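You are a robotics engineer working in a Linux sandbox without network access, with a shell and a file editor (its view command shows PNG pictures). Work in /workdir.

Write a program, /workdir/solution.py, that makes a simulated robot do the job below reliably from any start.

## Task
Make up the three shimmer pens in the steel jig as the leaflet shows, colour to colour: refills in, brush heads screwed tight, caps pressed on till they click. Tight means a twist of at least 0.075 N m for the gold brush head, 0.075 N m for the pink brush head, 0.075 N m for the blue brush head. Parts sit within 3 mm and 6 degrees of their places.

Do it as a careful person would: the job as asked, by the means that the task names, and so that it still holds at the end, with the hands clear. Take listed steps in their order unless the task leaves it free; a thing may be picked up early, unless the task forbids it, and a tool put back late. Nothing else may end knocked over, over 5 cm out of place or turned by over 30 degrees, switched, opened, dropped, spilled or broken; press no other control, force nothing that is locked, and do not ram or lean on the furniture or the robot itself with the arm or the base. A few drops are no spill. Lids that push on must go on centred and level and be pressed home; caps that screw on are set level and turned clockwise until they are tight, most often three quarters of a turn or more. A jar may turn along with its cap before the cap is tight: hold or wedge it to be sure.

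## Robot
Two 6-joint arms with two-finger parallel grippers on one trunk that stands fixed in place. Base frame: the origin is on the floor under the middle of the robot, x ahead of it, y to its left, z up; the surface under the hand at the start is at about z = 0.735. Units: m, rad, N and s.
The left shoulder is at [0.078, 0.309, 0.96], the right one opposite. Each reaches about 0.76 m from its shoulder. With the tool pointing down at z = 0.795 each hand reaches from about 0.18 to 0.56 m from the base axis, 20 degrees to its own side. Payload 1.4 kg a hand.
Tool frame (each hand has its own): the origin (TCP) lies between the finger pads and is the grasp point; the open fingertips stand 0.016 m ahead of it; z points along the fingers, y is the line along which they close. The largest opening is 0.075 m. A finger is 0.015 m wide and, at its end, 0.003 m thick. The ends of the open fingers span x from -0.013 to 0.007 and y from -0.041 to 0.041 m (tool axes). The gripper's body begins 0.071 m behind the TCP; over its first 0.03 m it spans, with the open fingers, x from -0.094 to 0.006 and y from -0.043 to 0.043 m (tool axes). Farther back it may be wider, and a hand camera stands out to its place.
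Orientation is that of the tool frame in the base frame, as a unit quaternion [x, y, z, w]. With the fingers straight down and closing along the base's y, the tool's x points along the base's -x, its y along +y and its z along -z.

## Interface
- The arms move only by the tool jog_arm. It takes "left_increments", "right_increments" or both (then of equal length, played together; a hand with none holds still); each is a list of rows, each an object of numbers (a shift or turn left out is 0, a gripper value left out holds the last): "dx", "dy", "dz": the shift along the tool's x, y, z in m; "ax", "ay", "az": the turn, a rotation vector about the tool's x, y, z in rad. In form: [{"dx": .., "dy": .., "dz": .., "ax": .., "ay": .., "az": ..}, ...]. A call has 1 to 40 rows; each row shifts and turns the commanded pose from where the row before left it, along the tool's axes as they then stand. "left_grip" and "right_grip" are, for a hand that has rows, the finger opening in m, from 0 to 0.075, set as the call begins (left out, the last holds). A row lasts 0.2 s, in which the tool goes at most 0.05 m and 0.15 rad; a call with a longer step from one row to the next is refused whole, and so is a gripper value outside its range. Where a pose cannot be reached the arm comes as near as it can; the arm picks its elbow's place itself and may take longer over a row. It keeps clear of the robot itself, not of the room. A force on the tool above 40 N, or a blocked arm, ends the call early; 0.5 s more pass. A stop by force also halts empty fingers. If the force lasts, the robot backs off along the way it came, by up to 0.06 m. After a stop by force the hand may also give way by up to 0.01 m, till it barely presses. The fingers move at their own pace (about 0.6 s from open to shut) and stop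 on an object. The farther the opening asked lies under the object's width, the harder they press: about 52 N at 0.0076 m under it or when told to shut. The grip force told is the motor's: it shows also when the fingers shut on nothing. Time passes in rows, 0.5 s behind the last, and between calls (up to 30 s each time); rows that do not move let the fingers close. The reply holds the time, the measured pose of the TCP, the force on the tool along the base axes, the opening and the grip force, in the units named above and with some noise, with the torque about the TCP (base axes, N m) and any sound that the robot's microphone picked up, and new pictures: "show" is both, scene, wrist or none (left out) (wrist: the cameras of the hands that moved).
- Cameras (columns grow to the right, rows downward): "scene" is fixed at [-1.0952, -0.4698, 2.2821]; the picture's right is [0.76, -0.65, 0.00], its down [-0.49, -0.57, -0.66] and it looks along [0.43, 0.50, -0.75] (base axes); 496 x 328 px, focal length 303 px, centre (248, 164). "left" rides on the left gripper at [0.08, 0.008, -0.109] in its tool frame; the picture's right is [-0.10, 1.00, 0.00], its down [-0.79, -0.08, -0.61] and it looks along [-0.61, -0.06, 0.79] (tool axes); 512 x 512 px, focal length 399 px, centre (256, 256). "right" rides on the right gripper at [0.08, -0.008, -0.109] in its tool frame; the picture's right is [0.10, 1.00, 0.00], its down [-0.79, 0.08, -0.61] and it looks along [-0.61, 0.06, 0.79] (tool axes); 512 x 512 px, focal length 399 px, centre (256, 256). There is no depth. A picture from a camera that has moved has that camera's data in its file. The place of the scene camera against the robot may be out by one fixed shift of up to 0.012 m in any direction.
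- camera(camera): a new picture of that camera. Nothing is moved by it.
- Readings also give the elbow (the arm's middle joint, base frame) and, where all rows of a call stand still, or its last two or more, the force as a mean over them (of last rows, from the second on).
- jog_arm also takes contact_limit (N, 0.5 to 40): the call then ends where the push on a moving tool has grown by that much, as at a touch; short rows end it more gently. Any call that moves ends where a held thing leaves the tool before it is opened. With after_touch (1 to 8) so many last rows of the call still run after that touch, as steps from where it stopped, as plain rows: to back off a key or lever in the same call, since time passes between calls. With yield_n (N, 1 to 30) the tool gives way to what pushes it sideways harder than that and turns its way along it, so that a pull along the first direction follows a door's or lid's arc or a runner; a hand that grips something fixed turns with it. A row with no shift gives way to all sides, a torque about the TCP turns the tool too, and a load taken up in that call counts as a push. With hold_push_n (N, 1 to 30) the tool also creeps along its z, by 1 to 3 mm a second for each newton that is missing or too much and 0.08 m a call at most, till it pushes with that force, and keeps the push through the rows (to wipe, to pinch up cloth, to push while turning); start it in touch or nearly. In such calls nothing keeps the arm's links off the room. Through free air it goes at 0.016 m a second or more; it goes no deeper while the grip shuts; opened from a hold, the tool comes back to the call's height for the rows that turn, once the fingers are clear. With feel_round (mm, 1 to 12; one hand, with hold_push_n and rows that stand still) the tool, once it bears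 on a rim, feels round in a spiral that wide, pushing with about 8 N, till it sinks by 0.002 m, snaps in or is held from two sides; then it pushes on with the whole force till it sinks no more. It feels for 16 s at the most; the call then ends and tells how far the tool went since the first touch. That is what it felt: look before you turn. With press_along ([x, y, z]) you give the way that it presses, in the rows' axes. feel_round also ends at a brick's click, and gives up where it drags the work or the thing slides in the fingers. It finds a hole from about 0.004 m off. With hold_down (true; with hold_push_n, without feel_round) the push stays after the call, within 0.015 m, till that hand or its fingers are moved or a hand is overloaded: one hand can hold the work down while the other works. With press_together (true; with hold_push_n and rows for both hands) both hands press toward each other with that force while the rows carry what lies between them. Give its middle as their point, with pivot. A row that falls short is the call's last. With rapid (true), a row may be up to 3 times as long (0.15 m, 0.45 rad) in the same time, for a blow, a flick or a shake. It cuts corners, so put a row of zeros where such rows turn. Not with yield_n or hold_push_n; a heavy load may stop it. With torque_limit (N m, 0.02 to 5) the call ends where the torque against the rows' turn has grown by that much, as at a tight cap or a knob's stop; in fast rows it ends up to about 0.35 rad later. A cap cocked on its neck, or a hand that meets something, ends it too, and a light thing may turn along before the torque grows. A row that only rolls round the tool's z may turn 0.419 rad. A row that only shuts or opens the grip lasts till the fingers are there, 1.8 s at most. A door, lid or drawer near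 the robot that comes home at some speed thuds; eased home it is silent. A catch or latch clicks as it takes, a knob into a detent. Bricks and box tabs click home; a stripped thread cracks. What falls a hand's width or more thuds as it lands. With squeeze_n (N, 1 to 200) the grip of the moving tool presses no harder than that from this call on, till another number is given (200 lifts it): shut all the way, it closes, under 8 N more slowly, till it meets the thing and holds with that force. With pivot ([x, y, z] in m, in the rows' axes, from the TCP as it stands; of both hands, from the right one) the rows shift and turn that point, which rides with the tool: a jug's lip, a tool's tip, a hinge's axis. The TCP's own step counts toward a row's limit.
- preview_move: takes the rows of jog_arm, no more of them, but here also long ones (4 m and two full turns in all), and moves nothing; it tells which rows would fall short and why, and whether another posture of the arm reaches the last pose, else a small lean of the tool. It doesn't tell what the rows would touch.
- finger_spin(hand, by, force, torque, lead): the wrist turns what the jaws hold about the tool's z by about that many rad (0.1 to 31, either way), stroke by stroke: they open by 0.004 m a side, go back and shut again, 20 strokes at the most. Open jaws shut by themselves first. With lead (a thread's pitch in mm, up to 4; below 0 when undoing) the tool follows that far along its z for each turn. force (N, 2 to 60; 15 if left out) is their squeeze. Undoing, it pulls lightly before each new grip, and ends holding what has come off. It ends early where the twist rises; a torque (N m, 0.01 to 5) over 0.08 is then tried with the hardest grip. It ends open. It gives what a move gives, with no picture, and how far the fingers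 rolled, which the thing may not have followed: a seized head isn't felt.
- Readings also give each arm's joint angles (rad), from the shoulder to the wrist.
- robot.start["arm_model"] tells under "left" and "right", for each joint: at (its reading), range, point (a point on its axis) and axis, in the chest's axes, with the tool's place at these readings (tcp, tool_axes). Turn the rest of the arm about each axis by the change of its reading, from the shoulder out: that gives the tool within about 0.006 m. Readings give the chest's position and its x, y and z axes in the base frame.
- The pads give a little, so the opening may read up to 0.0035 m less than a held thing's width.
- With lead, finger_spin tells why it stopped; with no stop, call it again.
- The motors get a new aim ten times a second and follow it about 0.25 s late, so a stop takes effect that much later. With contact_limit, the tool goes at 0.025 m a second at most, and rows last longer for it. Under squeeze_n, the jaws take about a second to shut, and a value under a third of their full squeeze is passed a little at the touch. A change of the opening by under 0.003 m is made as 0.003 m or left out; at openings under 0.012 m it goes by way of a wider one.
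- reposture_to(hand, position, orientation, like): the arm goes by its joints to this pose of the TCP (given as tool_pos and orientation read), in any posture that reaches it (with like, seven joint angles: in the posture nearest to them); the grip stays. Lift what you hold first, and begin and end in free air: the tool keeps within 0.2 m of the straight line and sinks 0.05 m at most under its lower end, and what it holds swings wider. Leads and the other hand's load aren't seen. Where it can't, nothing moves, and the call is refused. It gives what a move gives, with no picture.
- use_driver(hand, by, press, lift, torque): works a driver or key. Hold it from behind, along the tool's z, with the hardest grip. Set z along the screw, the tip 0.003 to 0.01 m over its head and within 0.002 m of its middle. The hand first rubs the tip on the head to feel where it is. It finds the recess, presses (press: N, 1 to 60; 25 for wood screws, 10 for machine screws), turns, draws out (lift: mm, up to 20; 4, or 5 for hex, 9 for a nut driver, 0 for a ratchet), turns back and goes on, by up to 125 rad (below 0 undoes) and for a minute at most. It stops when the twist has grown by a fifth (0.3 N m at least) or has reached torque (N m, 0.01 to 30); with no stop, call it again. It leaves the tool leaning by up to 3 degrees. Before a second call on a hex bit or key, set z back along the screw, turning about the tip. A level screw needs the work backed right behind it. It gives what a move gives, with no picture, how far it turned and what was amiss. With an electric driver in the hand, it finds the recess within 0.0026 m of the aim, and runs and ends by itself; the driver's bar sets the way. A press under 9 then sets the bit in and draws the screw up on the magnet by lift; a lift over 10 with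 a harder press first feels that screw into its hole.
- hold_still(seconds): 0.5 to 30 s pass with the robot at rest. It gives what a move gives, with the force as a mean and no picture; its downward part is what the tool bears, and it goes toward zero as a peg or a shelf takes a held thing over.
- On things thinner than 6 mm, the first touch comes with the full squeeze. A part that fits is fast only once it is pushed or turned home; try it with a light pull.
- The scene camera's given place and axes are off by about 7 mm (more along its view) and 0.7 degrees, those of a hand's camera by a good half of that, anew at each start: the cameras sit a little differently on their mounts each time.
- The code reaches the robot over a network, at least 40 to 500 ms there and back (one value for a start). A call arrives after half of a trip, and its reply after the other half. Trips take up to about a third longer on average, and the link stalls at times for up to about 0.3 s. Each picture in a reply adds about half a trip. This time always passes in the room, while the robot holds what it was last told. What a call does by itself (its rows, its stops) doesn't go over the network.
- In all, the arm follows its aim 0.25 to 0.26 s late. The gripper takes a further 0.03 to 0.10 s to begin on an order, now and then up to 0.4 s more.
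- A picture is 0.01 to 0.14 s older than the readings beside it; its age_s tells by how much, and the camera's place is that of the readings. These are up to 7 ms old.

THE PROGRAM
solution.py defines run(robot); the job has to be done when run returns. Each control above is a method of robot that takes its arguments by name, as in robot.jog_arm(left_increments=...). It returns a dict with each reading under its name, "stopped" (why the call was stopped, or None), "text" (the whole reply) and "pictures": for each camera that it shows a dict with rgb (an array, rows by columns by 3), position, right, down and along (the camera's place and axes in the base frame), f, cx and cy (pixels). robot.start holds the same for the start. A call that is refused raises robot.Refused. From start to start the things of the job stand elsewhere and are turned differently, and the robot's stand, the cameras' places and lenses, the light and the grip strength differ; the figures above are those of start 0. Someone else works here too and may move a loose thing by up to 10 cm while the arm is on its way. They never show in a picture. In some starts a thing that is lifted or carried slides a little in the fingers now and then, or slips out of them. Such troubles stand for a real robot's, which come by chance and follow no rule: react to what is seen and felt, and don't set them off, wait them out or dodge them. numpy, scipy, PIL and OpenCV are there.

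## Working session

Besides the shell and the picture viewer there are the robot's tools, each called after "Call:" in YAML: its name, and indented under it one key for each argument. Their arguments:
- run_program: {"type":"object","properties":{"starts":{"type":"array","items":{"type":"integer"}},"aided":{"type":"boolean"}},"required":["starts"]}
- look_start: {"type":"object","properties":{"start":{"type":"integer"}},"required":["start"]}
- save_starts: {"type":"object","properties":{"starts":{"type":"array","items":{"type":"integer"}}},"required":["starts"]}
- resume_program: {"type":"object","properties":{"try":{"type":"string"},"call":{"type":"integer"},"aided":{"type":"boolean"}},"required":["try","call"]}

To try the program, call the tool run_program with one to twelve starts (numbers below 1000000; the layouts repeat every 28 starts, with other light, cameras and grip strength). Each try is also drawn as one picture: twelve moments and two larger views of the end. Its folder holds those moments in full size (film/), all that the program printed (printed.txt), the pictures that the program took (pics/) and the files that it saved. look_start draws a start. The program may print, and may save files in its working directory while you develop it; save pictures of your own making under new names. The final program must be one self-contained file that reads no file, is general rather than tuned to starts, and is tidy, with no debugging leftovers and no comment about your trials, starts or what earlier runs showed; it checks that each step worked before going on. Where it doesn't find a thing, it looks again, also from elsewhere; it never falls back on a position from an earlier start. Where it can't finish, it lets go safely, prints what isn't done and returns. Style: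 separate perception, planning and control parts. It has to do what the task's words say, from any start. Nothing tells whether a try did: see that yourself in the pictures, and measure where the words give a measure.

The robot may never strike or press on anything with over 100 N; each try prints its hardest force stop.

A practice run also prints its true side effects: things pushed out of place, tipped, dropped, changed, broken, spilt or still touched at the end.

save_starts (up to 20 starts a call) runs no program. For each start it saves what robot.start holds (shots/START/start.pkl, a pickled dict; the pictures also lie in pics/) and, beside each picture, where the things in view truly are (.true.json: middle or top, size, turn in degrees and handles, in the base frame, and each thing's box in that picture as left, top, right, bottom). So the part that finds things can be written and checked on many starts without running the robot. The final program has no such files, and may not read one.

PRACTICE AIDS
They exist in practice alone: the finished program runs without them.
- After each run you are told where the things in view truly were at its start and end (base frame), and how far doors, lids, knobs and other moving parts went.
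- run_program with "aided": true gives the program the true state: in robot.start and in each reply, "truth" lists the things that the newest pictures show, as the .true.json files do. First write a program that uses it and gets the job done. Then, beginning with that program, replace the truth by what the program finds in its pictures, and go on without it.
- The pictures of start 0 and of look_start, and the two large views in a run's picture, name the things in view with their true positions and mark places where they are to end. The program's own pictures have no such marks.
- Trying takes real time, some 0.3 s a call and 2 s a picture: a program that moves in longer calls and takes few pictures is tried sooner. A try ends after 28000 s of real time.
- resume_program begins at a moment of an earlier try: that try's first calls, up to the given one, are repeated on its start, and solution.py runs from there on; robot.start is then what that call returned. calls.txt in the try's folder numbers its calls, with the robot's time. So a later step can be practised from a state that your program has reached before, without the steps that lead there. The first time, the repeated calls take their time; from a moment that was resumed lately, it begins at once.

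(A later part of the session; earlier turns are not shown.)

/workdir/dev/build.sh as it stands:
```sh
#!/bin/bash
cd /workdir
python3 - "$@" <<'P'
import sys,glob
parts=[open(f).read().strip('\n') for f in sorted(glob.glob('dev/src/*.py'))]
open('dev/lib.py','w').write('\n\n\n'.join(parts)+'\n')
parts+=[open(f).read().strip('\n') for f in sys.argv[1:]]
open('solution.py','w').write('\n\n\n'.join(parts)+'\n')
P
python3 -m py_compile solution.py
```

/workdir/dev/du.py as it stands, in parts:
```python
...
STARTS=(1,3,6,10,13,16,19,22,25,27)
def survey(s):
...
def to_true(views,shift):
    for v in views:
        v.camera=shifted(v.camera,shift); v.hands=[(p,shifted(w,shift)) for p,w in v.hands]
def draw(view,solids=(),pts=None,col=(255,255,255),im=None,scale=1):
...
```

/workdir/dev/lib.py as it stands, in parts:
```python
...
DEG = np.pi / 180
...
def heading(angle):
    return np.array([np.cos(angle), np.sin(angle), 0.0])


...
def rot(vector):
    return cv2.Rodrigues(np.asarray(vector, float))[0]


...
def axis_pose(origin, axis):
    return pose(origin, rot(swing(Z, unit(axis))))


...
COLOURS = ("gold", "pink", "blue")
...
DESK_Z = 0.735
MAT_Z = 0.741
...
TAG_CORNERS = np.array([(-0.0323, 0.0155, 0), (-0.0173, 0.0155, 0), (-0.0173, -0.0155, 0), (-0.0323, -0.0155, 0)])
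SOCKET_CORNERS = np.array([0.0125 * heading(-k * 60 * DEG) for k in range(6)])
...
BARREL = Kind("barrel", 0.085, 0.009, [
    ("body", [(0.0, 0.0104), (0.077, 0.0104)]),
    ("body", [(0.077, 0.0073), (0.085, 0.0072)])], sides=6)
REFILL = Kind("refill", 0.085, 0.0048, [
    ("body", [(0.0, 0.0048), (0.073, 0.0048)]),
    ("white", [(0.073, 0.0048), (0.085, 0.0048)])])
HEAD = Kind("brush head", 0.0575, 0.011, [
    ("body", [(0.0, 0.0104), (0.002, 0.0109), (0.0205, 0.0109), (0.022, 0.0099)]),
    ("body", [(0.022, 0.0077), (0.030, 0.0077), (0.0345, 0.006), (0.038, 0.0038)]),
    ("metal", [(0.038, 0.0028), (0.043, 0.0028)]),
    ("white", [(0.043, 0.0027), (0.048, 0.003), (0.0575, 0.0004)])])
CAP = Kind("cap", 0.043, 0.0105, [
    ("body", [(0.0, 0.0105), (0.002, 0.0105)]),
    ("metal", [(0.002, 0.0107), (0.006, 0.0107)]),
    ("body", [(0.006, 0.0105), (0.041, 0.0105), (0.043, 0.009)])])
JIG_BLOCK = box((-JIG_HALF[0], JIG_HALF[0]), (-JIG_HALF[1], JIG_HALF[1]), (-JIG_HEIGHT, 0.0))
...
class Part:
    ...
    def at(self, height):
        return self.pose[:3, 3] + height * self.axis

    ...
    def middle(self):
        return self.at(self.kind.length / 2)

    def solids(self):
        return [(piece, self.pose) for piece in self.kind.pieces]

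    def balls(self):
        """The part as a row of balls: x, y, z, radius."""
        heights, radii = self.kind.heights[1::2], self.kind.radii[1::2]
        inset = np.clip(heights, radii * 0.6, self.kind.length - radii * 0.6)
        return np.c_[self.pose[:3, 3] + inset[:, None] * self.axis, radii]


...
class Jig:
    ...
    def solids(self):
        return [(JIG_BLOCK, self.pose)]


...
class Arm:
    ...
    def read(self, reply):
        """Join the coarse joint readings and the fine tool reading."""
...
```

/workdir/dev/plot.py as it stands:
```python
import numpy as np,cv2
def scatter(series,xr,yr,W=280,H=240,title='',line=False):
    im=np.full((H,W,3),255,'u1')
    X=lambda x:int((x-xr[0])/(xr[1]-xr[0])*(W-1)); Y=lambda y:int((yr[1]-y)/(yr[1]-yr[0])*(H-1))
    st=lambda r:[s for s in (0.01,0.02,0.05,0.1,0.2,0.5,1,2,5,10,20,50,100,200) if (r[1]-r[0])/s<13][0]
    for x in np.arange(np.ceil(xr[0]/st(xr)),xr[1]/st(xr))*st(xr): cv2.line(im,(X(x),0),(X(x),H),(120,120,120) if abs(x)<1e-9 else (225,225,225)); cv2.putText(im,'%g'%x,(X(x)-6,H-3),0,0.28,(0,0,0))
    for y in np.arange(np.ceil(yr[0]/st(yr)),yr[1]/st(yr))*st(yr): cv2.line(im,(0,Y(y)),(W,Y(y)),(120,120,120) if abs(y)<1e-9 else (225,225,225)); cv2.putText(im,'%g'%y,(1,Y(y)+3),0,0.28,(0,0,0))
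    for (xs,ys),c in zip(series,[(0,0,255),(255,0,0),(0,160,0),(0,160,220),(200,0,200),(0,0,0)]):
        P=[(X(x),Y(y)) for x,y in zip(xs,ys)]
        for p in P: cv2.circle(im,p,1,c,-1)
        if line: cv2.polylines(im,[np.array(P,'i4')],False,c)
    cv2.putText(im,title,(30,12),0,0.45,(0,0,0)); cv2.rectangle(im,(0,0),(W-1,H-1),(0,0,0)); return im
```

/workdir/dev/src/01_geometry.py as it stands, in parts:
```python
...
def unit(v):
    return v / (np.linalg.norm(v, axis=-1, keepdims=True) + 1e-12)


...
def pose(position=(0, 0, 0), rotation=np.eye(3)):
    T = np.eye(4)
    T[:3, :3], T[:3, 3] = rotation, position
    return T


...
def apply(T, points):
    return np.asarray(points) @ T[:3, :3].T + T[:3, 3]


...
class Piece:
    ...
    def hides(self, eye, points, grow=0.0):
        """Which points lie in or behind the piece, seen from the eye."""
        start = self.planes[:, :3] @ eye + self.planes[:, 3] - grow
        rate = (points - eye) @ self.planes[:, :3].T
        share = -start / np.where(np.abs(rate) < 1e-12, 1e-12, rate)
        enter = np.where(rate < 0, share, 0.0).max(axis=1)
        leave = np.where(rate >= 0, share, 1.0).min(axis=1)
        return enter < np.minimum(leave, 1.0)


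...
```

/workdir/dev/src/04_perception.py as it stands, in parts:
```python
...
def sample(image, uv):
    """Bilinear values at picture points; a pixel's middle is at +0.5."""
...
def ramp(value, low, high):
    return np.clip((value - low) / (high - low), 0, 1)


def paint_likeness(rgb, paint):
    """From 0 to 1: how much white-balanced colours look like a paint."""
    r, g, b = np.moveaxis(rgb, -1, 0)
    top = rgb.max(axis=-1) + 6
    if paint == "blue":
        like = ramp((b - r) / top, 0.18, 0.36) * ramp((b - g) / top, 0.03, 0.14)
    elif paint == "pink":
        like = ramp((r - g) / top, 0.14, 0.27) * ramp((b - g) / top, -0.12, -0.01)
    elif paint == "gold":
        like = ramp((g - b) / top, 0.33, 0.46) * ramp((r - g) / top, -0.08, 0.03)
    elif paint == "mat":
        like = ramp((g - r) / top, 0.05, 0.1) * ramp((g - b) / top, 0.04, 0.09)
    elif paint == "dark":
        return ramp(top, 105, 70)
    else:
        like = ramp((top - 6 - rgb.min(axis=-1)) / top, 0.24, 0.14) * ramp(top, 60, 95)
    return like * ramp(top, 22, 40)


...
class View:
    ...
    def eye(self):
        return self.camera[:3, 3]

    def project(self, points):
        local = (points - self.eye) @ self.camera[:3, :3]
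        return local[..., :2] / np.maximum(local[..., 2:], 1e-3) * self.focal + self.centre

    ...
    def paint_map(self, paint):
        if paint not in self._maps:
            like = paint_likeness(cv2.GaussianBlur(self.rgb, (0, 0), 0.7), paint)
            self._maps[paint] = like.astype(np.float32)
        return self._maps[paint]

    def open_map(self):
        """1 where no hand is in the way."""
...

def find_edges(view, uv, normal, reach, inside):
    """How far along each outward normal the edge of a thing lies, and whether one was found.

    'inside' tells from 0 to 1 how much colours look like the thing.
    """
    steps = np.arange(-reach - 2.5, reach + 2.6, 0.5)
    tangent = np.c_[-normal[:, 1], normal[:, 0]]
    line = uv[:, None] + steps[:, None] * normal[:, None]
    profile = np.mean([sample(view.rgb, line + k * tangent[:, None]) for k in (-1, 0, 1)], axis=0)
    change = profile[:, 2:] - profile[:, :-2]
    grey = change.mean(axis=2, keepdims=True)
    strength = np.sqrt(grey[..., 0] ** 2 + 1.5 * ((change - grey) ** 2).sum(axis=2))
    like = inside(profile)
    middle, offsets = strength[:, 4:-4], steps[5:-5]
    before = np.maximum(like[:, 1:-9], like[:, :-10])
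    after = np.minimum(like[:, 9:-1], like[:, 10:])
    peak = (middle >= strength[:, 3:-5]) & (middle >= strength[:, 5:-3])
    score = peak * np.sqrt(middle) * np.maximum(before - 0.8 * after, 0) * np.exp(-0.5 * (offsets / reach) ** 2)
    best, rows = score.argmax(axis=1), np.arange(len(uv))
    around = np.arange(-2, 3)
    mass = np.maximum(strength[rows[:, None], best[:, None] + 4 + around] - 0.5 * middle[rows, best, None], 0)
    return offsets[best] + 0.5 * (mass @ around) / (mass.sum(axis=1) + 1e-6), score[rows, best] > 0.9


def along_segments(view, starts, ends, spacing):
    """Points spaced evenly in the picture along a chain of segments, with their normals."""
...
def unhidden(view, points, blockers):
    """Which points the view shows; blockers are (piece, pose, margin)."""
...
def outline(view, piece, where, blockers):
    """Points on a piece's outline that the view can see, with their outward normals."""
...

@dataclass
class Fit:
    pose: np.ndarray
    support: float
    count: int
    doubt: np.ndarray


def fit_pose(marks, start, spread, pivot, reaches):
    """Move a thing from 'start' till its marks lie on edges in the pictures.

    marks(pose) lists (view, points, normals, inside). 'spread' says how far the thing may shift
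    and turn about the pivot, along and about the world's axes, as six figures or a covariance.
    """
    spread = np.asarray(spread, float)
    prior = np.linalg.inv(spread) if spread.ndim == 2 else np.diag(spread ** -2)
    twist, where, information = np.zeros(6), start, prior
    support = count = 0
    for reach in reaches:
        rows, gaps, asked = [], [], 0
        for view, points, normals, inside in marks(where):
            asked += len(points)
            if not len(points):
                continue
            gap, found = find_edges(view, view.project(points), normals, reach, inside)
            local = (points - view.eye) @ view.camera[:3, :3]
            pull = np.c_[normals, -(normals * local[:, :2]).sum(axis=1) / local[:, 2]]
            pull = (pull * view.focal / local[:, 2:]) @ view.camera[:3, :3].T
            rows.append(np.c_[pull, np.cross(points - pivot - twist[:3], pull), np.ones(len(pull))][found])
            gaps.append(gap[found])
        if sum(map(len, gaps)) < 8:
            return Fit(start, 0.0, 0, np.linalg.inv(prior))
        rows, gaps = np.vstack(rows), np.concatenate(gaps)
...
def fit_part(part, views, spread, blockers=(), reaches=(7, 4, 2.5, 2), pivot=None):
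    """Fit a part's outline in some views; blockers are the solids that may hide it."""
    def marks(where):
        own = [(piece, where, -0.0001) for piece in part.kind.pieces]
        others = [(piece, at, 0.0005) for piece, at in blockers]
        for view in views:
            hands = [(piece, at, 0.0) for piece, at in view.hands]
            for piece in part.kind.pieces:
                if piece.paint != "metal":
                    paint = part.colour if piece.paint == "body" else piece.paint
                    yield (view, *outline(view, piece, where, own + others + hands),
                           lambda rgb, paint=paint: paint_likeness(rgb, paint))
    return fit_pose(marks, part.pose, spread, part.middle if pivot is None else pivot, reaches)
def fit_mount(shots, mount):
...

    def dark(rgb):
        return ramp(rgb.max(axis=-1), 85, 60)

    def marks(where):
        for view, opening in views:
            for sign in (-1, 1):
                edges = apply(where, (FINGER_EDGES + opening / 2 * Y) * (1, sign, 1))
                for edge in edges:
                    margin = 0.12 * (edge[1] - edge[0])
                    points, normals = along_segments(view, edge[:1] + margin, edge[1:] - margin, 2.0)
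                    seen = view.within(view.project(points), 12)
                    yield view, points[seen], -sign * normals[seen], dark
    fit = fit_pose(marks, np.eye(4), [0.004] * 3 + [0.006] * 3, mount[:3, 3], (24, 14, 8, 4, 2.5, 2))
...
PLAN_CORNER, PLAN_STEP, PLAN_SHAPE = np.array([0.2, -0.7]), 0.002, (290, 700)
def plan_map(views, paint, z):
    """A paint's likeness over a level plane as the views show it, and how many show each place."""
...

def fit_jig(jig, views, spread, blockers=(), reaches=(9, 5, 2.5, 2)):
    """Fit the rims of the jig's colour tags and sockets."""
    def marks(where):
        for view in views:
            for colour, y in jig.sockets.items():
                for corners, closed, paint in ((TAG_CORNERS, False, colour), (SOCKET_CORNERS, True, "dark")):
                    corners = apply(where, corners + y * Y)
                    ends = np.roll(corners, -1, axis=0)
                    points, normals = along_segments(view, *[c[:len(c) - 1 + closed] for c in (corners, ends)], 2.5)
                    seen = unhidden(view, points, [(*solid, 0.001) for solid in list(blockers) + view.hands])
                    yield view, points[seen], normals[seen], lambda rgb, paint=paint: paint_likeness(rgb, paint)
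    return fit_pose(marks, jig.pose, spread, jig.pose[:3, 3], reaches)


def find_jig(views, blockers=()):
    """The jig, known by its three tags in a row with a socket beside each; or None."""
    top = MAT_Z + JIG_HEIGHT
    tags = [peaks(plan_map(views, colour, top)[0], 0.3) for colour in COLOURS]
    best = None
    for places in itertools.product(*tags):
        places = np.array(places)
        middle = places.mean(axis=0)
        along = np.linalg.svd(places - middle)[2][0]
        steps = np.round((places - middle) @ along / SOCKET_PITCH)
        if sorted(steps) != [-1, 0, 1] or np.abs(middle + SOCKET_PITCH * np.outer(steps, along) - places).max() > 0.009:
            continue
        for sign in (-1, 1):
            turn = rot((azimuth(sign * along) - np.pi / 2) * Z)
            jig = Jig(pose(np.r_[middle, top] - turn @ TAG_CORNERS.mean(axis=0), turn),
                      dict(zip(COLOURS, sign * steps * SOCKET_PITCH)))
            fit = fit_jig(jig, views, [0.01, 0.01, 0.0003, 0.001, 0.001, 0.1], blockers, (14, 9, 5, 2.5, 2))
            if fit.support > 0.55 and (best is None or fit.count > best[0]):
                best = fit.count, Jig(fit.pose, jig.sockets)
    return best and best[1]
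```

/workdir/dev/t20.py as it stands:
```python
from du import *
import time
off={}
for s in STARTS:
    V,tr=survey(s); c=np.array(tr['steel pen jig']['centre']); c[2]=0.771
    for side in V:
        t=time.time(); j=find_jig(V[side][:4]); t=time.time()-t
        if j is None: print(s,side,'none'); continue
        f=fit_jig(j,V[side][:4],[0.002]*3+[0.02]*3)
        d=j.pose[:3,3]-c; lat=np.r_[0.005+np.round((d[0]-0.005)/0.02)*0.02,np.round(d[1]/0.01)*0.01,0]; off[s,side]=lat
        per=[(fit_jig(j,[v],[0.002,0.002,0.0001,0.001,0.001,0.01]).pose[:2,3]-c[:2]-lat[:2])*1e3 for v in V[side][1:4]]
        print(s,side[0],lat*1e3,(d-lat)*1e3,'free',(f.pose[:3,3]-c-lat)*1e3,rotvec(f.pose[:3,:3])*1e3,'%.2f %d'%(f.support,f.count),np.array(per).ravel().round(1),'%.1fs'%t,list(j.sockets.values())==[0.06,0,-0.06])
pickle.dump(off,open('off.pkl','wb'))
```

View /tmp/m.png

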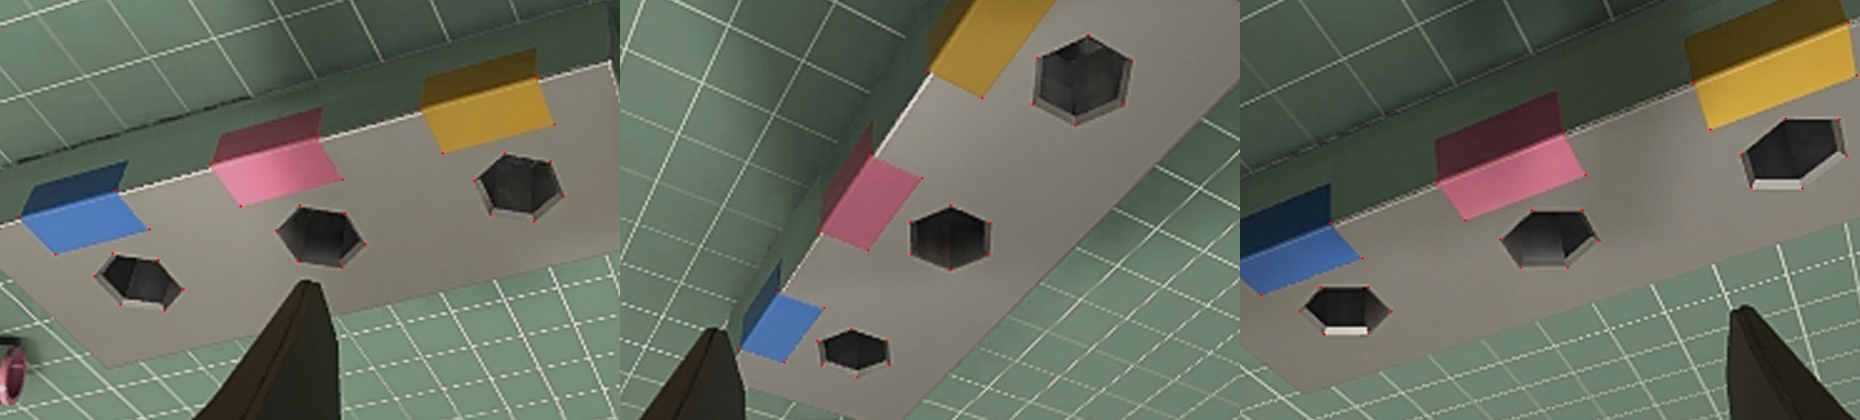

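```bash
cd /workdir/dev && python3 - <<'P'
s=open('src/01_geometry.py').read()
s=s.replace('''        """Which points lie in or behind the piece, seen from the eye."""''','''        """Which points lie in or behind the piece, seen from an eye outside it."""''').replace("        return enter < np.minimum(leave, 1.0)","        return (enter < np.minimum(leave, 1.0)) & (start.max() > 0)")
open('src/01_geometry.py','w').write(s)
s=open('src/04_perception.py').read()
a=s.index('def fit_jig('); b=s.index('def find_jig')
s=s[:a]+'''def fit_jig(jig, views, spread, blockers=(), reaches=(9, 5, 2.5, 2)):
    """Fit the rims of the jig's colour tags and the near rims of its sockets."""
    def marks(where):
        for view in views:
            hiding = [(*solid, 0.001) for solid in list(blockers) + view.hands]
            for colour, y in jig.sockets.items():
                tag, rim = apply(where, TAG_CORNERS + y * Y), apply(where, SOCKET_CORNERS + y * Y)
                after = np.roll(rim, -1, axis=0)
                near = unit(rim + after - 2 * rim.mean(axis=0)) @ unit(view.eye - rim[0]) > 0.2
                for starts, ends, paint in ((tag[:-1], tag[1:], colour), (rim[near], after[near], "dark")):
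                    points, normals = along_segments(view, starts, ends, 2.5)
                    seen = unhidden(view, points, hiding)
                    yield view, points[seen], normals[seen], paint
    return fit_pose(marks, jig.pose, spread, jig.pose[:3, 3], reaches)


'''+s[b:]
s=s.replace('''def find_edges(view, uv, normal, reach, inside):
    """How far along each outward normal the edge of a thing lies, and whether one was found.

    'inside' tells from 0 to 1 how much colours look like the thing.
    """''','''def find_edges(view, uv, normal, reach, paint):
    """How far along each outward normal the edge of a paint lies, and whether one was found."""''').replace("like = inside(profile)","like = paint_likeness(profile, paint)").replace("(view, points, normals, inside)","(view, points, normals, paint)").replace("for view, points, normals, inside in","for view, points, normals, paint in").replace("normals, reach, inside)","normals, reach, paint)")
s=s.replace('''                    paint = part.colour if piece.paint == "body" else piece.paint
                    yield (view, *outline(view, piece, where, own + others + hands),
                           lambda rgb, paint=paint: paint_likeness(rgb, paint))''','''                    paint = part.colour if piece.paint == "body" else piece.paint
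                    yield view, *outline(view, piece, where, own + others + hands), paint''')
s=s.replace('''    def dark(rgb):
        return ramp(rgb.max(axis=-1), 85, 60)

''','').replace("-sign * normals[seen], dark",'-sign * normals[seen], "black"').replace('''        return ramp(top, 105, 70)
''','''        return ramp(top, 105, 70)
    elif paint == "black":
        return ramp(top, 91, 66)
''')
open('src/04_perception.py','w').write(s)
P
cd .. && dev/build.sh && cd dev && python3 t20.py
```

```text
1 l [-15. -10.   0.] [ 0.13 -0.1   0.19] free [ 0.1  -0.12  0.39] [ -1.04 -12.27   0.59] 0.97 513 [ 0.2 -0.1  0.1 -0.1  0.1 -0.1] 0.9s True
1 r [  5. -10.   0.] [ 0.06 -0.19  0.06] free [ 0.04 -0.19  0.14] [ 0.59 -4.35  0.02] 0.97 529 [ 0.1 -0.2 -0.  -0.2  0.  -0.2] 0.5s True
3 l [-15.  -0.   0.] [ 0.04 -0.13  0.07] free [ 0.03 -0.13  0.09] [-0.13 -0.77  0.42] 0.98 597 [ 0.  -0.1  0.  -0.1  0.1 -0.1] 0.7s True
3 r [ 5. -0.  0.] [ 0.16 -0.28  0.25] free [ 0.12 -0.3   0.6 ] [ -0.78 -22.19  -2.8 ] 0.96 407 [ 0.1 -0.3  0.1 -0.2  0.1 -0.3] 0.4s True
6 l [ 5. -0.  0.] [ 0.03 -0.11  0.21] free [-0.03 -0.1   0.42] [ -0.47 -11.01   0.59] 0.97 587 [-0.  -0.1 -0.  -0.1  0.1 -0.1] 0.6s True
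6 r [ 5. -0.  0.] [ 0.1  -0.25  0.17] free [ 0.07 -0.28  0.38] [ -0.48 -11.77  -1.75] 0.96 401 [ 0.  -0.3  0.1 -0.2  0.1 -0.2] 0.6s True
10 l [-15.  10.   0.] [ 0.1  -0.04  0.25] free [0.04 0.03 0.54] [  0.24 -15.62   0.81] 0.96 308 [ 0.1 -0.  -0.  -0.2  0.1  0. ] 0.9s True
10 r [ 25. -10.   0.] [ 0.05 -0.21  0.14] free [ 0.01 -0.22  0.28] [-0.61 -6.2  -0.63] 0.96 516 [ 0.  -0.1  0.1 -0.2  0.1 -0.2] 0.4s True
13 l [  5. -10.   0.] [ 0.02 -0.15  0.13] free [-0.03 -0.15  0.34] [  0.41 -10.74   0.63] 0.98 523 [ 0.  -0.2 -0.  -0.2  0.1 -0.2] 0.5s True
13 r [ 5. 10.  0.] [ 0.17 -0.23  0.14] free [ 0.14 -0.28  0.32] [-0.29 -9.84 -1.45] 0.97 307 [ 0.2 -0.2  0.1 -0.2  0.2 -0.2] 0.4s True
16 l [  5. -10.   0.] [ 0.   -0.15  0.1 ] free [-0.02 -0.15  0.19] [-0.07 -4.74  0.29] 0.97 507 [-0.  -0.2 -0.  -0.2  0.1 -0.2] 1.1s True
16 r [  5. -10.   0.] [ 0.1 -0.2  0.1] free [ 0.08 -0.19  0.17] [ 0.99 -3.52  0.38] 0.97 312 [ 0.1 -0.2  0.1 -0.2  0.1 -0.2] 0.5s True
19 l [ 5. -0.  0.] [ 0.04 -0.11  0.18] free [ 0.01 -0.12  0.32] [-0.44 -8.18  0.67] 0.97 592 [-0.  -0.1 -0.  -0.1  0.1 -0.2] 0.6s True
19 r [-15.  -0.   0.] [ 0.1  -0.23  0.1 ] free [ 0.08 -0.21  0.2 ] [ 0.68 -5.76 -0.47] 0.98 418 [ 0.1 -0.3  0.1 -0.2  0.1 -0.2] 0.4s True
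22 l [ 5. -0.  0.] [ 0.05 -0.09  0.08] free [ 0.03 -0.07  0.15] [-0.03 -3.19  0.67] 0.97 428 [ 0.1 -0.1  0.  -0.1  0.  -0.1] 0.8s True
22 r [-15.  -0.   0.] [ 0.05 -0.19  0.06] free [ 0.04 -0.19  0.16] [ 0.38 -5.68  0.1 ] 0.96 616 [ 0.1 -0.2  0.  -0.2  0.1 -0.1] 0.5s True
25 l [  5. -10.   0.] [ 0.01 -0.19  0.03] free [ 0.01 -0.18  0.04] [ 0.24 -0.16  0.48] 0.98 519 [ 0.  -0.2  0.  -0.2  0.  -0.2] 1.0s True
25 r [ 5. 10.  0.] [ 0.16 -0.26  0.14] free [ 0.11 -0.31  0.33] [ 0.01 -9.1  -1.07] 0.96 275 [ 0.2 -0.2  0.1 -0.2  0.1 -0.3] 0.5s True
27 l [-15.  10.   0.] [ 0.06 -0.11  0.11] free [ 0.05 -0.11  0.11] [-0.93  0.48 -0.17] 0.98 533 [ 0.1 -0.1  0.  -0.1  0.  -0.1] 0.5s True
27 r [  5. -10.   0.] [ 0.05 -0.2   0.06] free [ 0.03 -0.19  0.15] [ 0.79 -5.12  0.05] 0.97 522 [ 0.  -0.2 -0.  -0.2  0.1 -0.2] 0.5s True
```

```bash
cd /workdir/dev && cat >> du.py <<'P'
NAMES={'barrel':'pen barrel','refill':'shimmer refill','brush head':'brush head','cap':'pen cap'}
def true_survey(s):
    V,tr=survey(s); off=pickle.load(open('/workdir/dev/off.pkl','rb'))
    for side in V: to_true(V[side],-off[s,side])
    return V,tr
def true_part(tr,kind,colour,flip=1):
    t=tr[f'{colour} {NAMES[kind.name]}']; tilt=t['tilt']*DEG
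    axis=Z*np.cos(tilt)+flip*heading((t['yaw']-90)*DEG)*np.sin(tilt)
    return Part(kind,colour,axis_pose(np.array(t['centre'])-axis*kind.length/2,axis))
P
cat > t22.py <<'P'
from du import *
from plot import scatter
S={}; rng=np.random.default_rng(0)
for s in STARTS:
    V,tr=true_survey(s)
    for v in V['left']+V['right']:
        sm=cv2.GaussianBlur(v.rgb,(0,0),0.7)
        def add(key,P):
            uv=v.project(P); ok=(sample(v.open_map(),uv)>0.9)&(np.linalg.norm(P-v.eye,axis=1)<0.42); S.setdefault(key,[]).append(sample(sm,uv)[ok])
        for c in COLOURS:
            for kind,h in ((BARREL,(0.03,0.07)),(REFILL,(0.035,0.07)),(CAP,(0.012,0.031))):
                try: p=true_part(tr,kind,c)
                except KeyError: continue
                side=unit(np.cross(p.axis,v.eye-p.middle)); n=6
                add((kind.name,c),p.pose[:3,3]+rng.uniform(*h,(n,1))*p.axis+rng.uniform(-.65,.65,(n,1))*kind.radius*side)
        y0=tr['steel pen jig']['centre'][1]
        add(('bg','wood'),np.c_[rng.uniform(0.25,0.36,12),y0+rng.uniform(-0.5,0.5,12),np.full(12,0.735)])
        add(('bg','mat'),np.c_[rng.uniform(0.4,0.7,6),y0+rng.uniform(-0.1,0.14,6),np.full(6,0.741)])
        add(('bg','rack'),np.c_[rng.choice([0.455,0.555],12),y0+rng.uniform(0.15,0.29,12),rng.uniform(0.745,0.757,12)])
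ims=[]
for keys in ([('barrel',c) for c in COLOURS],[('refill',c) for c in COLOURS],[('cap',c) for c in COLOURS]):
    ser=[]
    for k in keys+[('bg','wood'),('bg','mat'),('bg','rack')]:
        c=np.vstack(S[k]); top=c.max(1)+6; ser.append((((c[:,0]-c[:,1])/top)[:500],((c[:,2]-c[:,1])/top)[:500]))
    ims.append(scatter(ser,(-0.5,0.7),(-0.8,0.6),W=600,H=600,title=keys[0][0]+' x=(r-g) y=(b-g)'))
cv2.imwrite('/tmp/m.png',np.hstack(ims))
P
python3 t22.py
```

```text
(no output)
```

View /tmp/m.png

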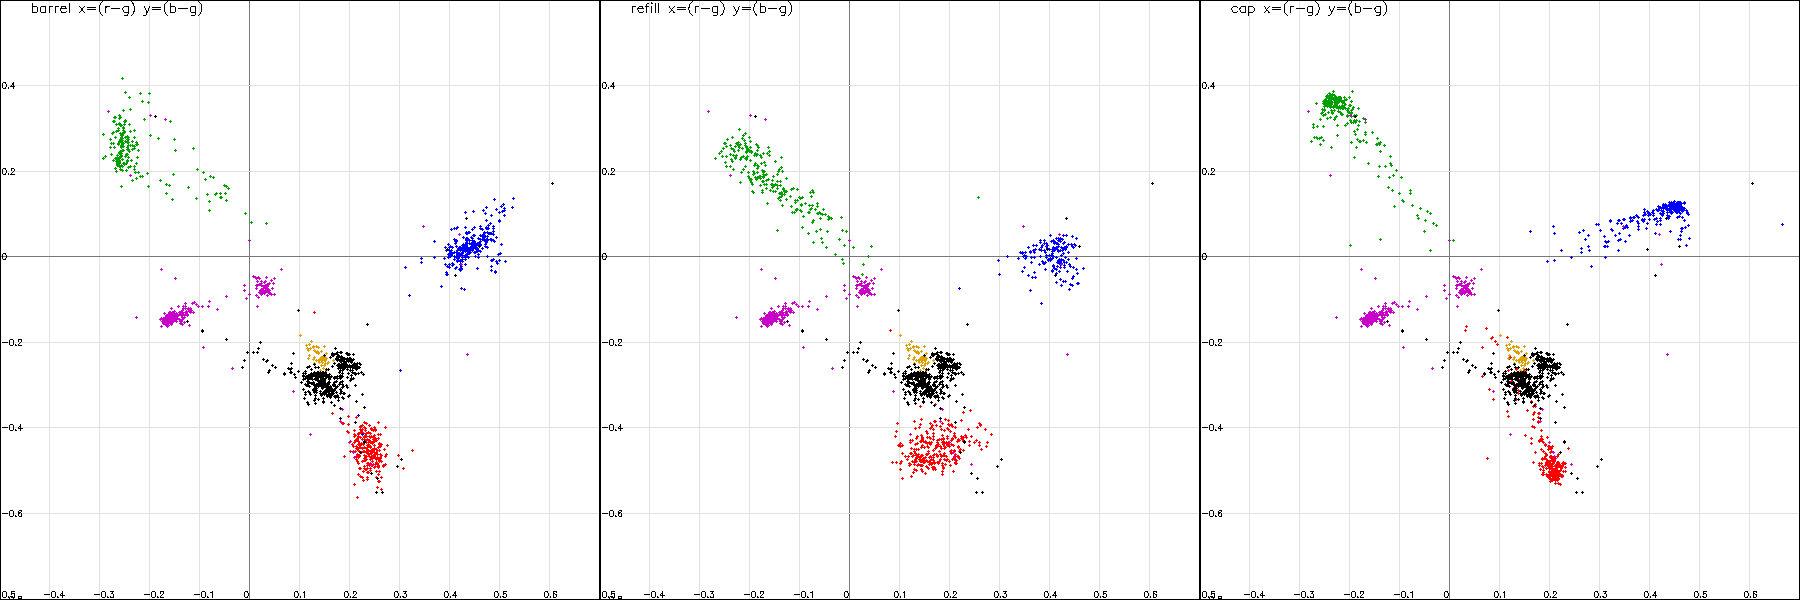

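```bash
cd /workdir/dev && python3 - <<'P'
s=open('src/04_perception.py').read()
s=s.replace("ramp((b - r) / top, 0.18, 0.36) * ramp((b - g) / top, 0.03, 0.14)","ramp((b - r) / top, 0.1, 0.26) * ramp((b - g) / top, 0.0, 0.08)")
s=s.replace("ramp((r - g) / top, 0.14, 0.27) * ramp((b - g) / top, -0.12, -0.01)","ramp((r - g) / top, 0.14, 0.28) * ramp((b - g) / top, -0.17, -0.08)")
s=s.replace("ramp((g - b) / top, 0.33, 0.46) * ramp((r - g) / top, -0.08, 0.03)","ramp((g - b) / top, 0.33, 0.4) * ramp((r - g) / top, -0.02, 0.08)")
s+='''


def find_mat(views):
    """The mat's extent as (x, y) low and high. A side that no view shows is taken as far off."""
    green, seen = plan_map(views, "mat", MAT_Z)
    green, bare = (green > 0.6) & (seen >= 1), (green < 0.1) & (seen >= 1)
    green = cv2.morphologyEx(green.astype(np.uint8), cv2.MORPH_OPEN, np.ones((5, 5), np.uint8))
    extent = []
    for axis in (0, 1):
        lines = np.nonzero(green.sum(axis=1 - axis) >= 12)[0]
        extent.append(PLAN_CORNER[axis] + PLAN_STEP * (lines[[0, -1]] + (-1, 1)))
    return Mat(*np.transpose(extent))


# ---- the parts ----

def likeness(views, kind, colour, origins, axes):
    """How well parts so placed would explain the paints seen, about 0 to 1, and how much of
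    them is seen, in whole views."""
    step = 1 + len(kind.heights) // 16
    heights, radii, paints = kind.heights[::step], kind.radii[::step], kind.paints[::step]
    body, count = paints == "body", len(heights)
    across = np.r_[-0.6 * radii, 0 * radii, 0.6 * radii, -radii - 0.003, radii + 0.003, np.tile([-0.5, 0, 0.5], 2) * kind.radius]
    inside = np.arange(len(across)) < 3 * count
    own = np.r_[np.tile(body, 3), np.zeros(2 * count + 6, bool)]
    white = np.r_[np.zeros(count, bool), paints == "white", np.zeros(3 * count + 6, bool)]
    groups = np.array([own, white, inside & ~own, ~inside], np.float32)
    groups[3, -6:] = 2.0
    sums, weights, shown = 0.0, 0.0, 0.0
    for view in views:
        sight = view.eye - origins - axes * kind.length / 2
        near = np.minimum(0.25 / np.linalg.norm(sight, axis=1, keepdims=True), 1.5)
        cosine = np.abs((unit(sight) * axes).sum(axis=1, keepdims=True))
        beyond = (0.003 + radii[[0, -1]] * cosine) / np.sqrt(np.maximum(1 - cosine ** 2, 0.1))
        along = np.hstack([np.tile(heights, (len(origins), 5)),
                           np.repeat((0, kind.length) + beyond * (-1, 1), 3, axis=1)])
        uv = view.project(origins[:, None] + along[..., None] * axes[:, None]
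                          + across[:, None] * unit(np.cross(axes, sight))[:, None])
        seen = sample(view.open_map(), uv) * near
        like = sample(view.paint_map(colour), uv) * seen
        terms = like @ groups.T
        if white.any():
            terms[:, 1] = (sample(view.paint_map("white"), uv[:, white]) * seen[:, white]).sum(axis=1)
        sums, weights, shown = sums + terms, weights + seen @ groups.T, shown + seen.mean(axis=1)
    shares = sums / (weights + 0.3)
    worth = np.array([1.0 - 0.15 * white.any(), 0.15, -0.25, -0.9])
    return shares @ worth, shown


def guesses(views, kind, colour, mat, around, count):
    """The likeliest ways in which a part may lie or stand, within (place, radius) if given."""
    anchor = 0.013 if kind is HEAD else kind.length / 2
    pitches = (0.0, -16 * DEG) if kind is HEAD else (0.0,)
    lying = [heading(yaw) * np.cos(pitch) + np.sin(pitch) * Z
             for pitch in pitches for yaw in np.arange(0, 2 * np.pi, 10 * DEG if kind.length > 0.06 else 15 * DEG)]
    origins, axes = [], []
    for height, ways, thin in ((kind.radius, lying, 2), (anchor, [Z, -Z][:1 + (kind is CAP)], 1)):
        cells = np.argwhere(plan_map(views, colour, MAT_Z + height)[0][::thin, ::thin] > 0.45) * thin
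        places = PLAN_CORNER + PLAN_STEP * cells
        if around:
            places = places[np.linalg.norm(places - around[0][:2], axis=1) < around[1]]
        places = np.c_[places, mat.floor(places) + height]
        origins += [places - anchor * way for way in ways]
        axes += [np.tile(way, (len(places), 1)) for way in ways]
    origins, axes = np.vstack(origins), np.vstack(axes)
    if not len(origins):
        return []
    score, shown = np.hstack([likeness(views, kind, colour, origins[i:i + 4000], axes[i:i + 4000])
                              for i in range(0, len(origins), 4000)])
    score, found = score * ramp(shown, 0.2, 0.6), []
    while len(found) < count and score.max() > 0.3:
        i = score.argmax()
        found.append(Part(kind, colour, axis_pose(origins[i], axes[i])))
        score[(np.linalg.norm(origins - origins[i], axis=1) < 0.025) & (axes @ axes[i] > 0.7)] = 0
    return found


def free_spread(part, shift, rise, tilt):
    """How far a part may be off: round ones cannot be seen to turn about their axis."""
    spin = np.outer(part.axis, part.axis)
    spread = np.diag(np.r_[shift, shift, rise, 0, 0, 0] ** 2)
    spread[3:, 3:] = tilt ** 2 * (np.eye(3) - spin) + (0.25 if part.kind is BARREL else 1e-4) ** 2 * spin
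    return spread


def find_part(views, kind, colour, mat, blockers=(), around=None):
    """The best sighting of a part as (quality, part), or None."""
    sightings = []
    for part in guesses(views, kind, colour, mat, around, 3):
        useful = [view for view in views if sample(view.open_map(), view.project(part.middle[None]))[0] > 0.5]
        useful = sorted(useful, key=lambda view: np.linalg.norm(view.eye - part.middle))[:4]
        if kind is BARREL:
            part.pose = max((part.pose @ pose(rotation=rot(k * 20 * DEG * Z)) for k in range(3)), key=lambda T: fit_part(
                Part(kind, colour, T), useful, free_spread(part, 0.003, 0.0005, 0.02), blockers, (5, 2.5)).count)
        fit = fit_part(part, useful, free_spread(part, 0.004, 0.002, 0.15), blockers)
        part.pose = fit.pose
        score = likeness(useful or views, kind, colour, part.pose[None, :3, 3], part.axis[None])[0][0]
        sightings.append((score * (0.5 + 0.5 * fit.support), part))
    DEBUG[:] = sightings
    return max(sightings, key=lambda sighting: sighting[0], default=None)


DEBUG = []
'''
s=s.replace('''    green, bare = (green > 0.6) & (seen >= 1), (green < 0.1) & (seen >= 1)
    green = cv2.morphologyEx(green.astype(np.uint8),''','''    green = cv2.morphologyEx(((green > 0.6) & (seen >= 1)).astype(np.uint8),''').replace('''"""The mat's extent as (x, y) low and high. A side that no view shows is taken as far off."""''','''"""The mat, as far as the views show it."""''')
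open('src/04_perception.py','w').write(s)
s=open('src/02_things.py').read()
s+='''

@dataclass
class Mat:
    """The cutting mat from corner to corner."""
    low: np.ndarray
    high: np.ndarray

    def floor(self, places, margin=0.0):
        """The height of the mat or the desk at these places."""
        xy = np.asarray(places)[..., :2]
        return np.where(((xy > self.low - margin) & (xy < self.high + margin)).all(axis=-1), MAT_Z, DESK_Z)
'''
open('src/02_things.py','w').write(s)
P
cat > t23.py <<'P'
from du import *
import lib,time
for s in STARTS:
    V,tr=true_survey(s); y0=tr['steel pen jig']['centre'][1]
    mat=find_mat(V['left']+V['right']); out=[]; t=time.time()
    for kinds,vs in (((BARREL,REFILL),V['left']),((HEAD,CAP),V['right'])):
        for kind in kinds:
            for c in COLOURS:
                if f'{c} {NAMES[kind.name]}' not in tr: out.append('(unseen)'); continue
                r=find_part(vs,kind,c,mat); T=true_part(tr,kind,c)
                if r is None: out.append('NONE'); continue
                q,p=r; e=np.linalg.norm(p.middle-T.middle)*1e3; a=np.degrees(np.arccos(min(1,max(abs(p.axis@true_part(tr,kind,c,f).axis) for f in (1,-1)))))
                second=sorted([x[0] for x in lib.DEBUG]+[0])[-2]
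                out.append('%s%2.0f/%2.0f %.1f %.0f'%('!' if e>2.5 or a>6 else '',q*100,second*100,e,a))
    print(s,(np.r_[mat.low-(0.39,y0-0.34),mat.high-(0.72,y0+0.34)]*1e3).round(),'%.0fs'%(time.time()-t)); print('  ',' | '.join(out))
P
cd .. && dev/build.sh && cd dev && python3 t23.py
```

```text
1 [ 0.  0. -2.  0.] 13s
   !58/57 507.6 80 | 76/27 0.9 0 | !71/61 542.5 74 | !43/30 419.0 81 | 47/20 0.5 0 | !40/33 493.8 86 | !81/55 0.5 71 | !74/56 2.6 86 | !89/57 1.0 84 | !60/54 0.3 42 | 68/49 0.9 1 | !71/67 0.7 65
3 [ 0.  0. -2.  0.] 12s
   69/45 0.8 0 | 74/41 0.5 0 | 70/37 0.7 1 | 54/33 0.4 0 | 46/35 0.6 0 | !27/23 422.9 88 | !76/55 1.0 90 | !83/60 0.4 89 | 75/49 0.6 0 | !68/56 0.3 81 | !73/72 5.9 83 | !69/55 0.2 82
6 [ 0.  0. -2.  0.] 10s
   68/40 0.5 0 | 74/63 1.1 0 | 72/35 0.8 0 | 51/29 0.3 0 | !46/33 603.2 86 | !30/25 393.4 90 | !73/56 1.1 87 | !89/54 0.6 89 | !88/60 5.0 11 | !68/57 0.5 77 | !71/60 0.7 87 | !67/61 0.6 65
10 [ 0.  0. -2.  0.] 13s
   56/37 0.8 1 | !77/76 345.3 77 | 53/34 0.7 0 | 49/48 0.3 0 | 49/28 0.4 0 | !27/27 330.4 87 | !84/55 1.2 20 | !86/50 0.6 89 | !77/55 1.2 90 | !58/58 0.4 77 | !55/53 122.3 6 | !66/66 211.0 40
13 [ 0.  0. -2.  0.] 12s
   72/60 0.6 0 | 74/48 0.9 0 | 61/44 0.8 0 | 52/37 0.6 0 | 49/46 0.9 0 | !33/33 342.6 83 | !67/64 317.8 18 | !89/42 1.3 89 | !77/55 0.9 27 | 72/55 1.1 2 | 66/54 0.8 1 | 86/53 0.5 2
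16 [ 0.  0. -2.  0.] 10s
   74/73 0.5 0 | 73/53 0.6 0 | 62/57 0.2 0 | 54/35 0.6 1 | 50/32 0.9 0 | 35/35 1.0 1 | !78/60 1.1 82 | !86/51 0.4 88 | 76/57 1.0 1 | !55/53 368.6 25 | !74/72 0.6 88 | !84/49 0.4 63
19 [ 0.  0. -2.  0.] 13s
   69/30 0.7 0 | 72/67 0.6 0 | 71/54 0.4 1 | 54/24 0.4 0 | 44/31 0.4 1 | !30/28 463.6 88 | !76/55 3.3 83 | 91/55 1.0 3 | 90/56 0.8 4 | !60/53 258.4 64 | !82/76 0.5 26 | 69/64 0.7 0
22 [ 0.  0. -2.  0.] 14s
   62/46 0.5 0 | !76/74 439.2 80 | 54/42 0.6 0 | 53/34 0.4 0 | !41/37 515.8 87 | !33/30 424.9 88 | !82/61 0.8 89 | !92/62 0.6 88 | !79/59 3.0 87 | !74/67 0.9 79 | !75/44 0.3 82 | !69/67 0.5 86
25 [ 0.  0. -2.  0.] 10s
   74/31 0.5 0 | 75/66 0.5 0 | 67/45 1.3 1 | 54/22 0.5 0 | 50/39 0.9 0 | !36/35 546.1 87 | !77/61 0.4 89 | !85/59 0.5 88 | !82/48 0.5 89 | !66/60 209.4 54 | !76/53 0.2 85 | !69/63 0.6 87
27 [ 0.  0. -2.  0.] 12s
   63/43 0.5 0 | 78/39 0.9 0 | !64/62 529.6 83 | 53/28 0.3 0 | !37/33 445.6 86 | !36/28 438.5 89 | !78/64 0.8 84 | !84/57 3.4 6 | !83/57 0.9 59 | !64/55 0.5 22 | !73/64 0.3 17 | !66/50 0.6 15
```

```bash
cd /workdir/dev && python3 - <<'P'
s=open('src/04_perception.py').read()
s=s.replace('''        near = np.minimum(0.25 / np.linalg.norm(sight, axis=1, keepdims=True), 1.5)
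''','''        distance = np.linalg.norm(sight, axis=1, keepdims=True)
        near = np.minimum(0.3 / distance, 1.5) * ramp(distance, 0.52, 0.42)
''')
s=s.replace('''        seen = sample(view.open_map(), uv) * near
''','''        racked = (axes[:, 2:] > 0.9) & (along < 0.026) & (kind.length > 0.06)
        seen = sample(view.open_map(), uv) * near * ~racked
''')
s=s.replace('''        if around:
''','''        places = places[places[:, 0] < mat.high[0]]
        if around:
''')
s=s.replace("score * ramp(shown, 0.2, 0.6), []","score * ramp(shown, -0.4, min(1.2, 0.5 * len(views))), []")
a=s.index('def find_part(')
s=s[:a]+'''def sightings(views, kind, colour, mat, blockers=(), around=None):
    """The places where a part may be, as (quality, part), the best first."""
    found = []
    for part in guesses(views, kind, colour, mat, around, 4):
        useful = [view for view in views if sample(view.open_map(), view.project(part.middle[None]))[0] > 0.5]
        useful = sorted(useful, key=lambda view: np.linalg.norm(view.eye - part.middle))[:4]
        if kind is BARREL:
            spun = [Part(kind, colour, part.pose @ pose(rotation=rot(k * 20 * DEG * Z))) for k in range(3)]
            part = max(spun, key=lambda p: fit_part(p, useful, free_spread(p, 0.003, 0.0005, 0.02), blockers, (5, 2.5)).count)
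        fit = fit_part(part, useful, free_spread(part, 0.004, 0.002, 0.15), blockers)
        part.pose = fit.pose
        score, shown = likeness(views, kind, colour, part.pose[None, :3, 3], part.axis[None])
        grounded = abs((part.balls()[:, 2] - part.balls()[:, 3]).min() - mat.floor(part.middle)) < 0.008
        found.append((score[0] * ramp(shown[0], -0.4, min(1.2, 0.5 * len(views))) * (0.5 + 0.5 * fit.support) * grounded, part))
    return sorted(found, key=lambda sighting: -sighting[0])


def overlap(one, other):
    a, b = one.balls(), other.balls()
    return (np.linalg.norm(a[:, None, :3] - b[:, :3], axis=2) < 0.6 * (a[:, 3:] + b[:, 3])).any()


def find_parts(views, kinds, colour, mat, known=(), blockers=(), around=None):
    """The parts of one colour that best explain the views together, beside those known."""
    options = [[(quality, part) for quality, part in sightings(views, kind, colour, mat, blockers, around)
                if quality > 0.4 and not any(overlap(part, other) for other in known)] + [(0.25, None)]
               for kind in kinds]
    DEBUG[:] = options
    fitting = [choice for choice in itertools.product(*options)
               if not any(a and b and overlap(a, b) for (_, a), (_, b) in itertools.combinations(choice, 2))]
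    return [part for _, part in max(fitting, key=lambda choice: sum(q for q, _ in choice)) if part]


DEBUG = []
'''
open('src/04_perception.py','w').write(s)
P
cat > t23.py <<'P'
from du import *
import lib,time
rows=[]
for s in STARTS:
    V,tr=true_survey(s); y0=tr['steel pen jig']['centre'][1]
    mat=find_mat(V['left']+V['right']); out=[]; t=time.time(); ims=[]
    jig=[(JIG_BLOCK,pose((0.505,y0,0.771)))]; known=[]
    for kinds,vs in (((BARREL,REFILL),V['left'][2:]),((HEAD,CAP),V['right'])):
        for c in COLOURS:
            found=find_parts(vs,kinds,c,mat,known,jig); known+=found
            for kind,opt in zip(kinds,lib.DEBUG):
                p=[p for p in found if p.kind is kind]
                if not p: out.append('NONE'); continue
                p=p[0]; T=true_part(tr,kind,c); e=np.linalg.norm(p.middle-T.middle)*1e3
                q=[q for q,o in opt if o is p][0]; second=max([q for q,o in opt if o is not p])
                out.append('%s%2.0f/%2.0f %.1f'%('!' if e>2.5 else '',q*100,second*100,e))
                if kind in (HEAD,CAP):
                    v=min([v for v in vs if sample(v.open_map(),v.project(np.array([p.at(0),p.at(kind.length)]))).min()>0.5] or vs,key=lambda v:np.linalg.norm(v.eye-p.middle))
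                    im=draw(v,p.solids(),col=(0,0,255),scale=1.5); ims.append(cv2.getRectSubPix(im,(156,130),tuple(v.project(p.middle)*1.5)))
    rows.append(np.hstack(ims+[ims[0]*0]*(6-len(ims))))
    print(s,'%.0fs'%(time.time()-t),' | '.join(out))
cv2.imwrite('/tmp/m.png',np.vstack([np.hstack(rows[k:k+2]) for k in range(0,10,2)]))
P
cd .. && dev/build.sh && cd dev && python3 t23.py
```

```text
1 15s 67/25 1.0 | 64/25 0.8 | 79/25 0.9 | 70/25 0.4 | 71/25 0.6 | 49/25 1.1 | 77/55 0.5 | 63/53 0.3 | !61/48 2.6 | 69/46 0.9 | 89/55 1.0 | 71/66 0.7
3 13s 77/44 0.3 | 75/40 0.4 | 77/25 0.5 | 69/25 0.6 | 79/25 0.7 | 50/25 0.8 | 77/51 1.0 | 70/56 0.3 | 84/61 0.4 | 71/70 0.5 | 75/51 0.6 | 71/55 0.2
6 12s 77/42 0.6 | 71/25 0.4 | 77/40 0.8 | 69/25 0.4 | 76/25 0.8 | 51/25 0.9 | 79/52 1.1 | 70/41 0.5 | 90/60 0.6 | 71/64 0.7 | !73/57 5.0 | 67/51 0.6
10 13s 56/25 0.9 | 68/25 0.3 | 76/25 0.7 | 67/25 0.4 | 63/25 0.8 | 45/25 0.9 | 84/55 1.2 | 58/58 0.4 | 89/54 0.6 | 74/59 0.2 | 77/58 1.2 | 67/66 0.4
13 10s 78/25 0.6 | 73/25 0.7 | 81/25 0.9 | 73/44 0.9 | 71/44 1.2 | 52/25 0.8 | !71/66 338.6 | !45/71 336.6 | 89/45 1.3 | 66/56 0.8 | 76/56 0.9 | 87/53 0.5
16 13s 79/25 0.5 | 76/25 0.6 | 78/53 0.6 | 74/25 0.9 | 70/52 0.4 | 55/25 1.0 | 79/64 1.1 | 72/55 0.4 | 87/52 0.4 | 72/71 0.6 | 79/56 1.0 | 86/48 0.4
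19 13s 79/25 0.5 | 76/25 0.5 | 78/25 0.4 | 66/25 0.4 | 80/25 0.8 | 54/25 1.0 | !74/51 3.3 | 72/59 1.0 | 92/56 1.0 | 82/76 0.5 | 90/55 0.8 | 68/64 0.7
22 14s 65/25 0.8 | 74/25 0.4 | 76/25 0.4 | 72/25 0.5 | 70/25 0.4 | 53/25 0.8 | 81/63 0.8 | 70/67 0.9 | 93/59 0.6 | 71/57 1.0 | !79/60 3.0 | 69/67 0.5
25 11s 80/25 0.5 | 74/25 0.5 | 81/56 0.7 | 74/25 0.9 | 74/47 1.3 | 58/25 0.9 | 78/50 0.4 | 56/65 0.5 | 85/66 0.5 | 76/52 0.2 | 82/49 0.5 | 73/63 0.6
27 13s 72/25 0.7 | 73/25 0.4 | 78/40 1.0 | 71/25 0.6 | 77/25 0.7 | 52/25 0.6 | 78/65 0.8 | 64/55 0.5 | !88/58 3.4 | 69/62 0.3 | 83/60 0.9 | 67/46 0.6
```

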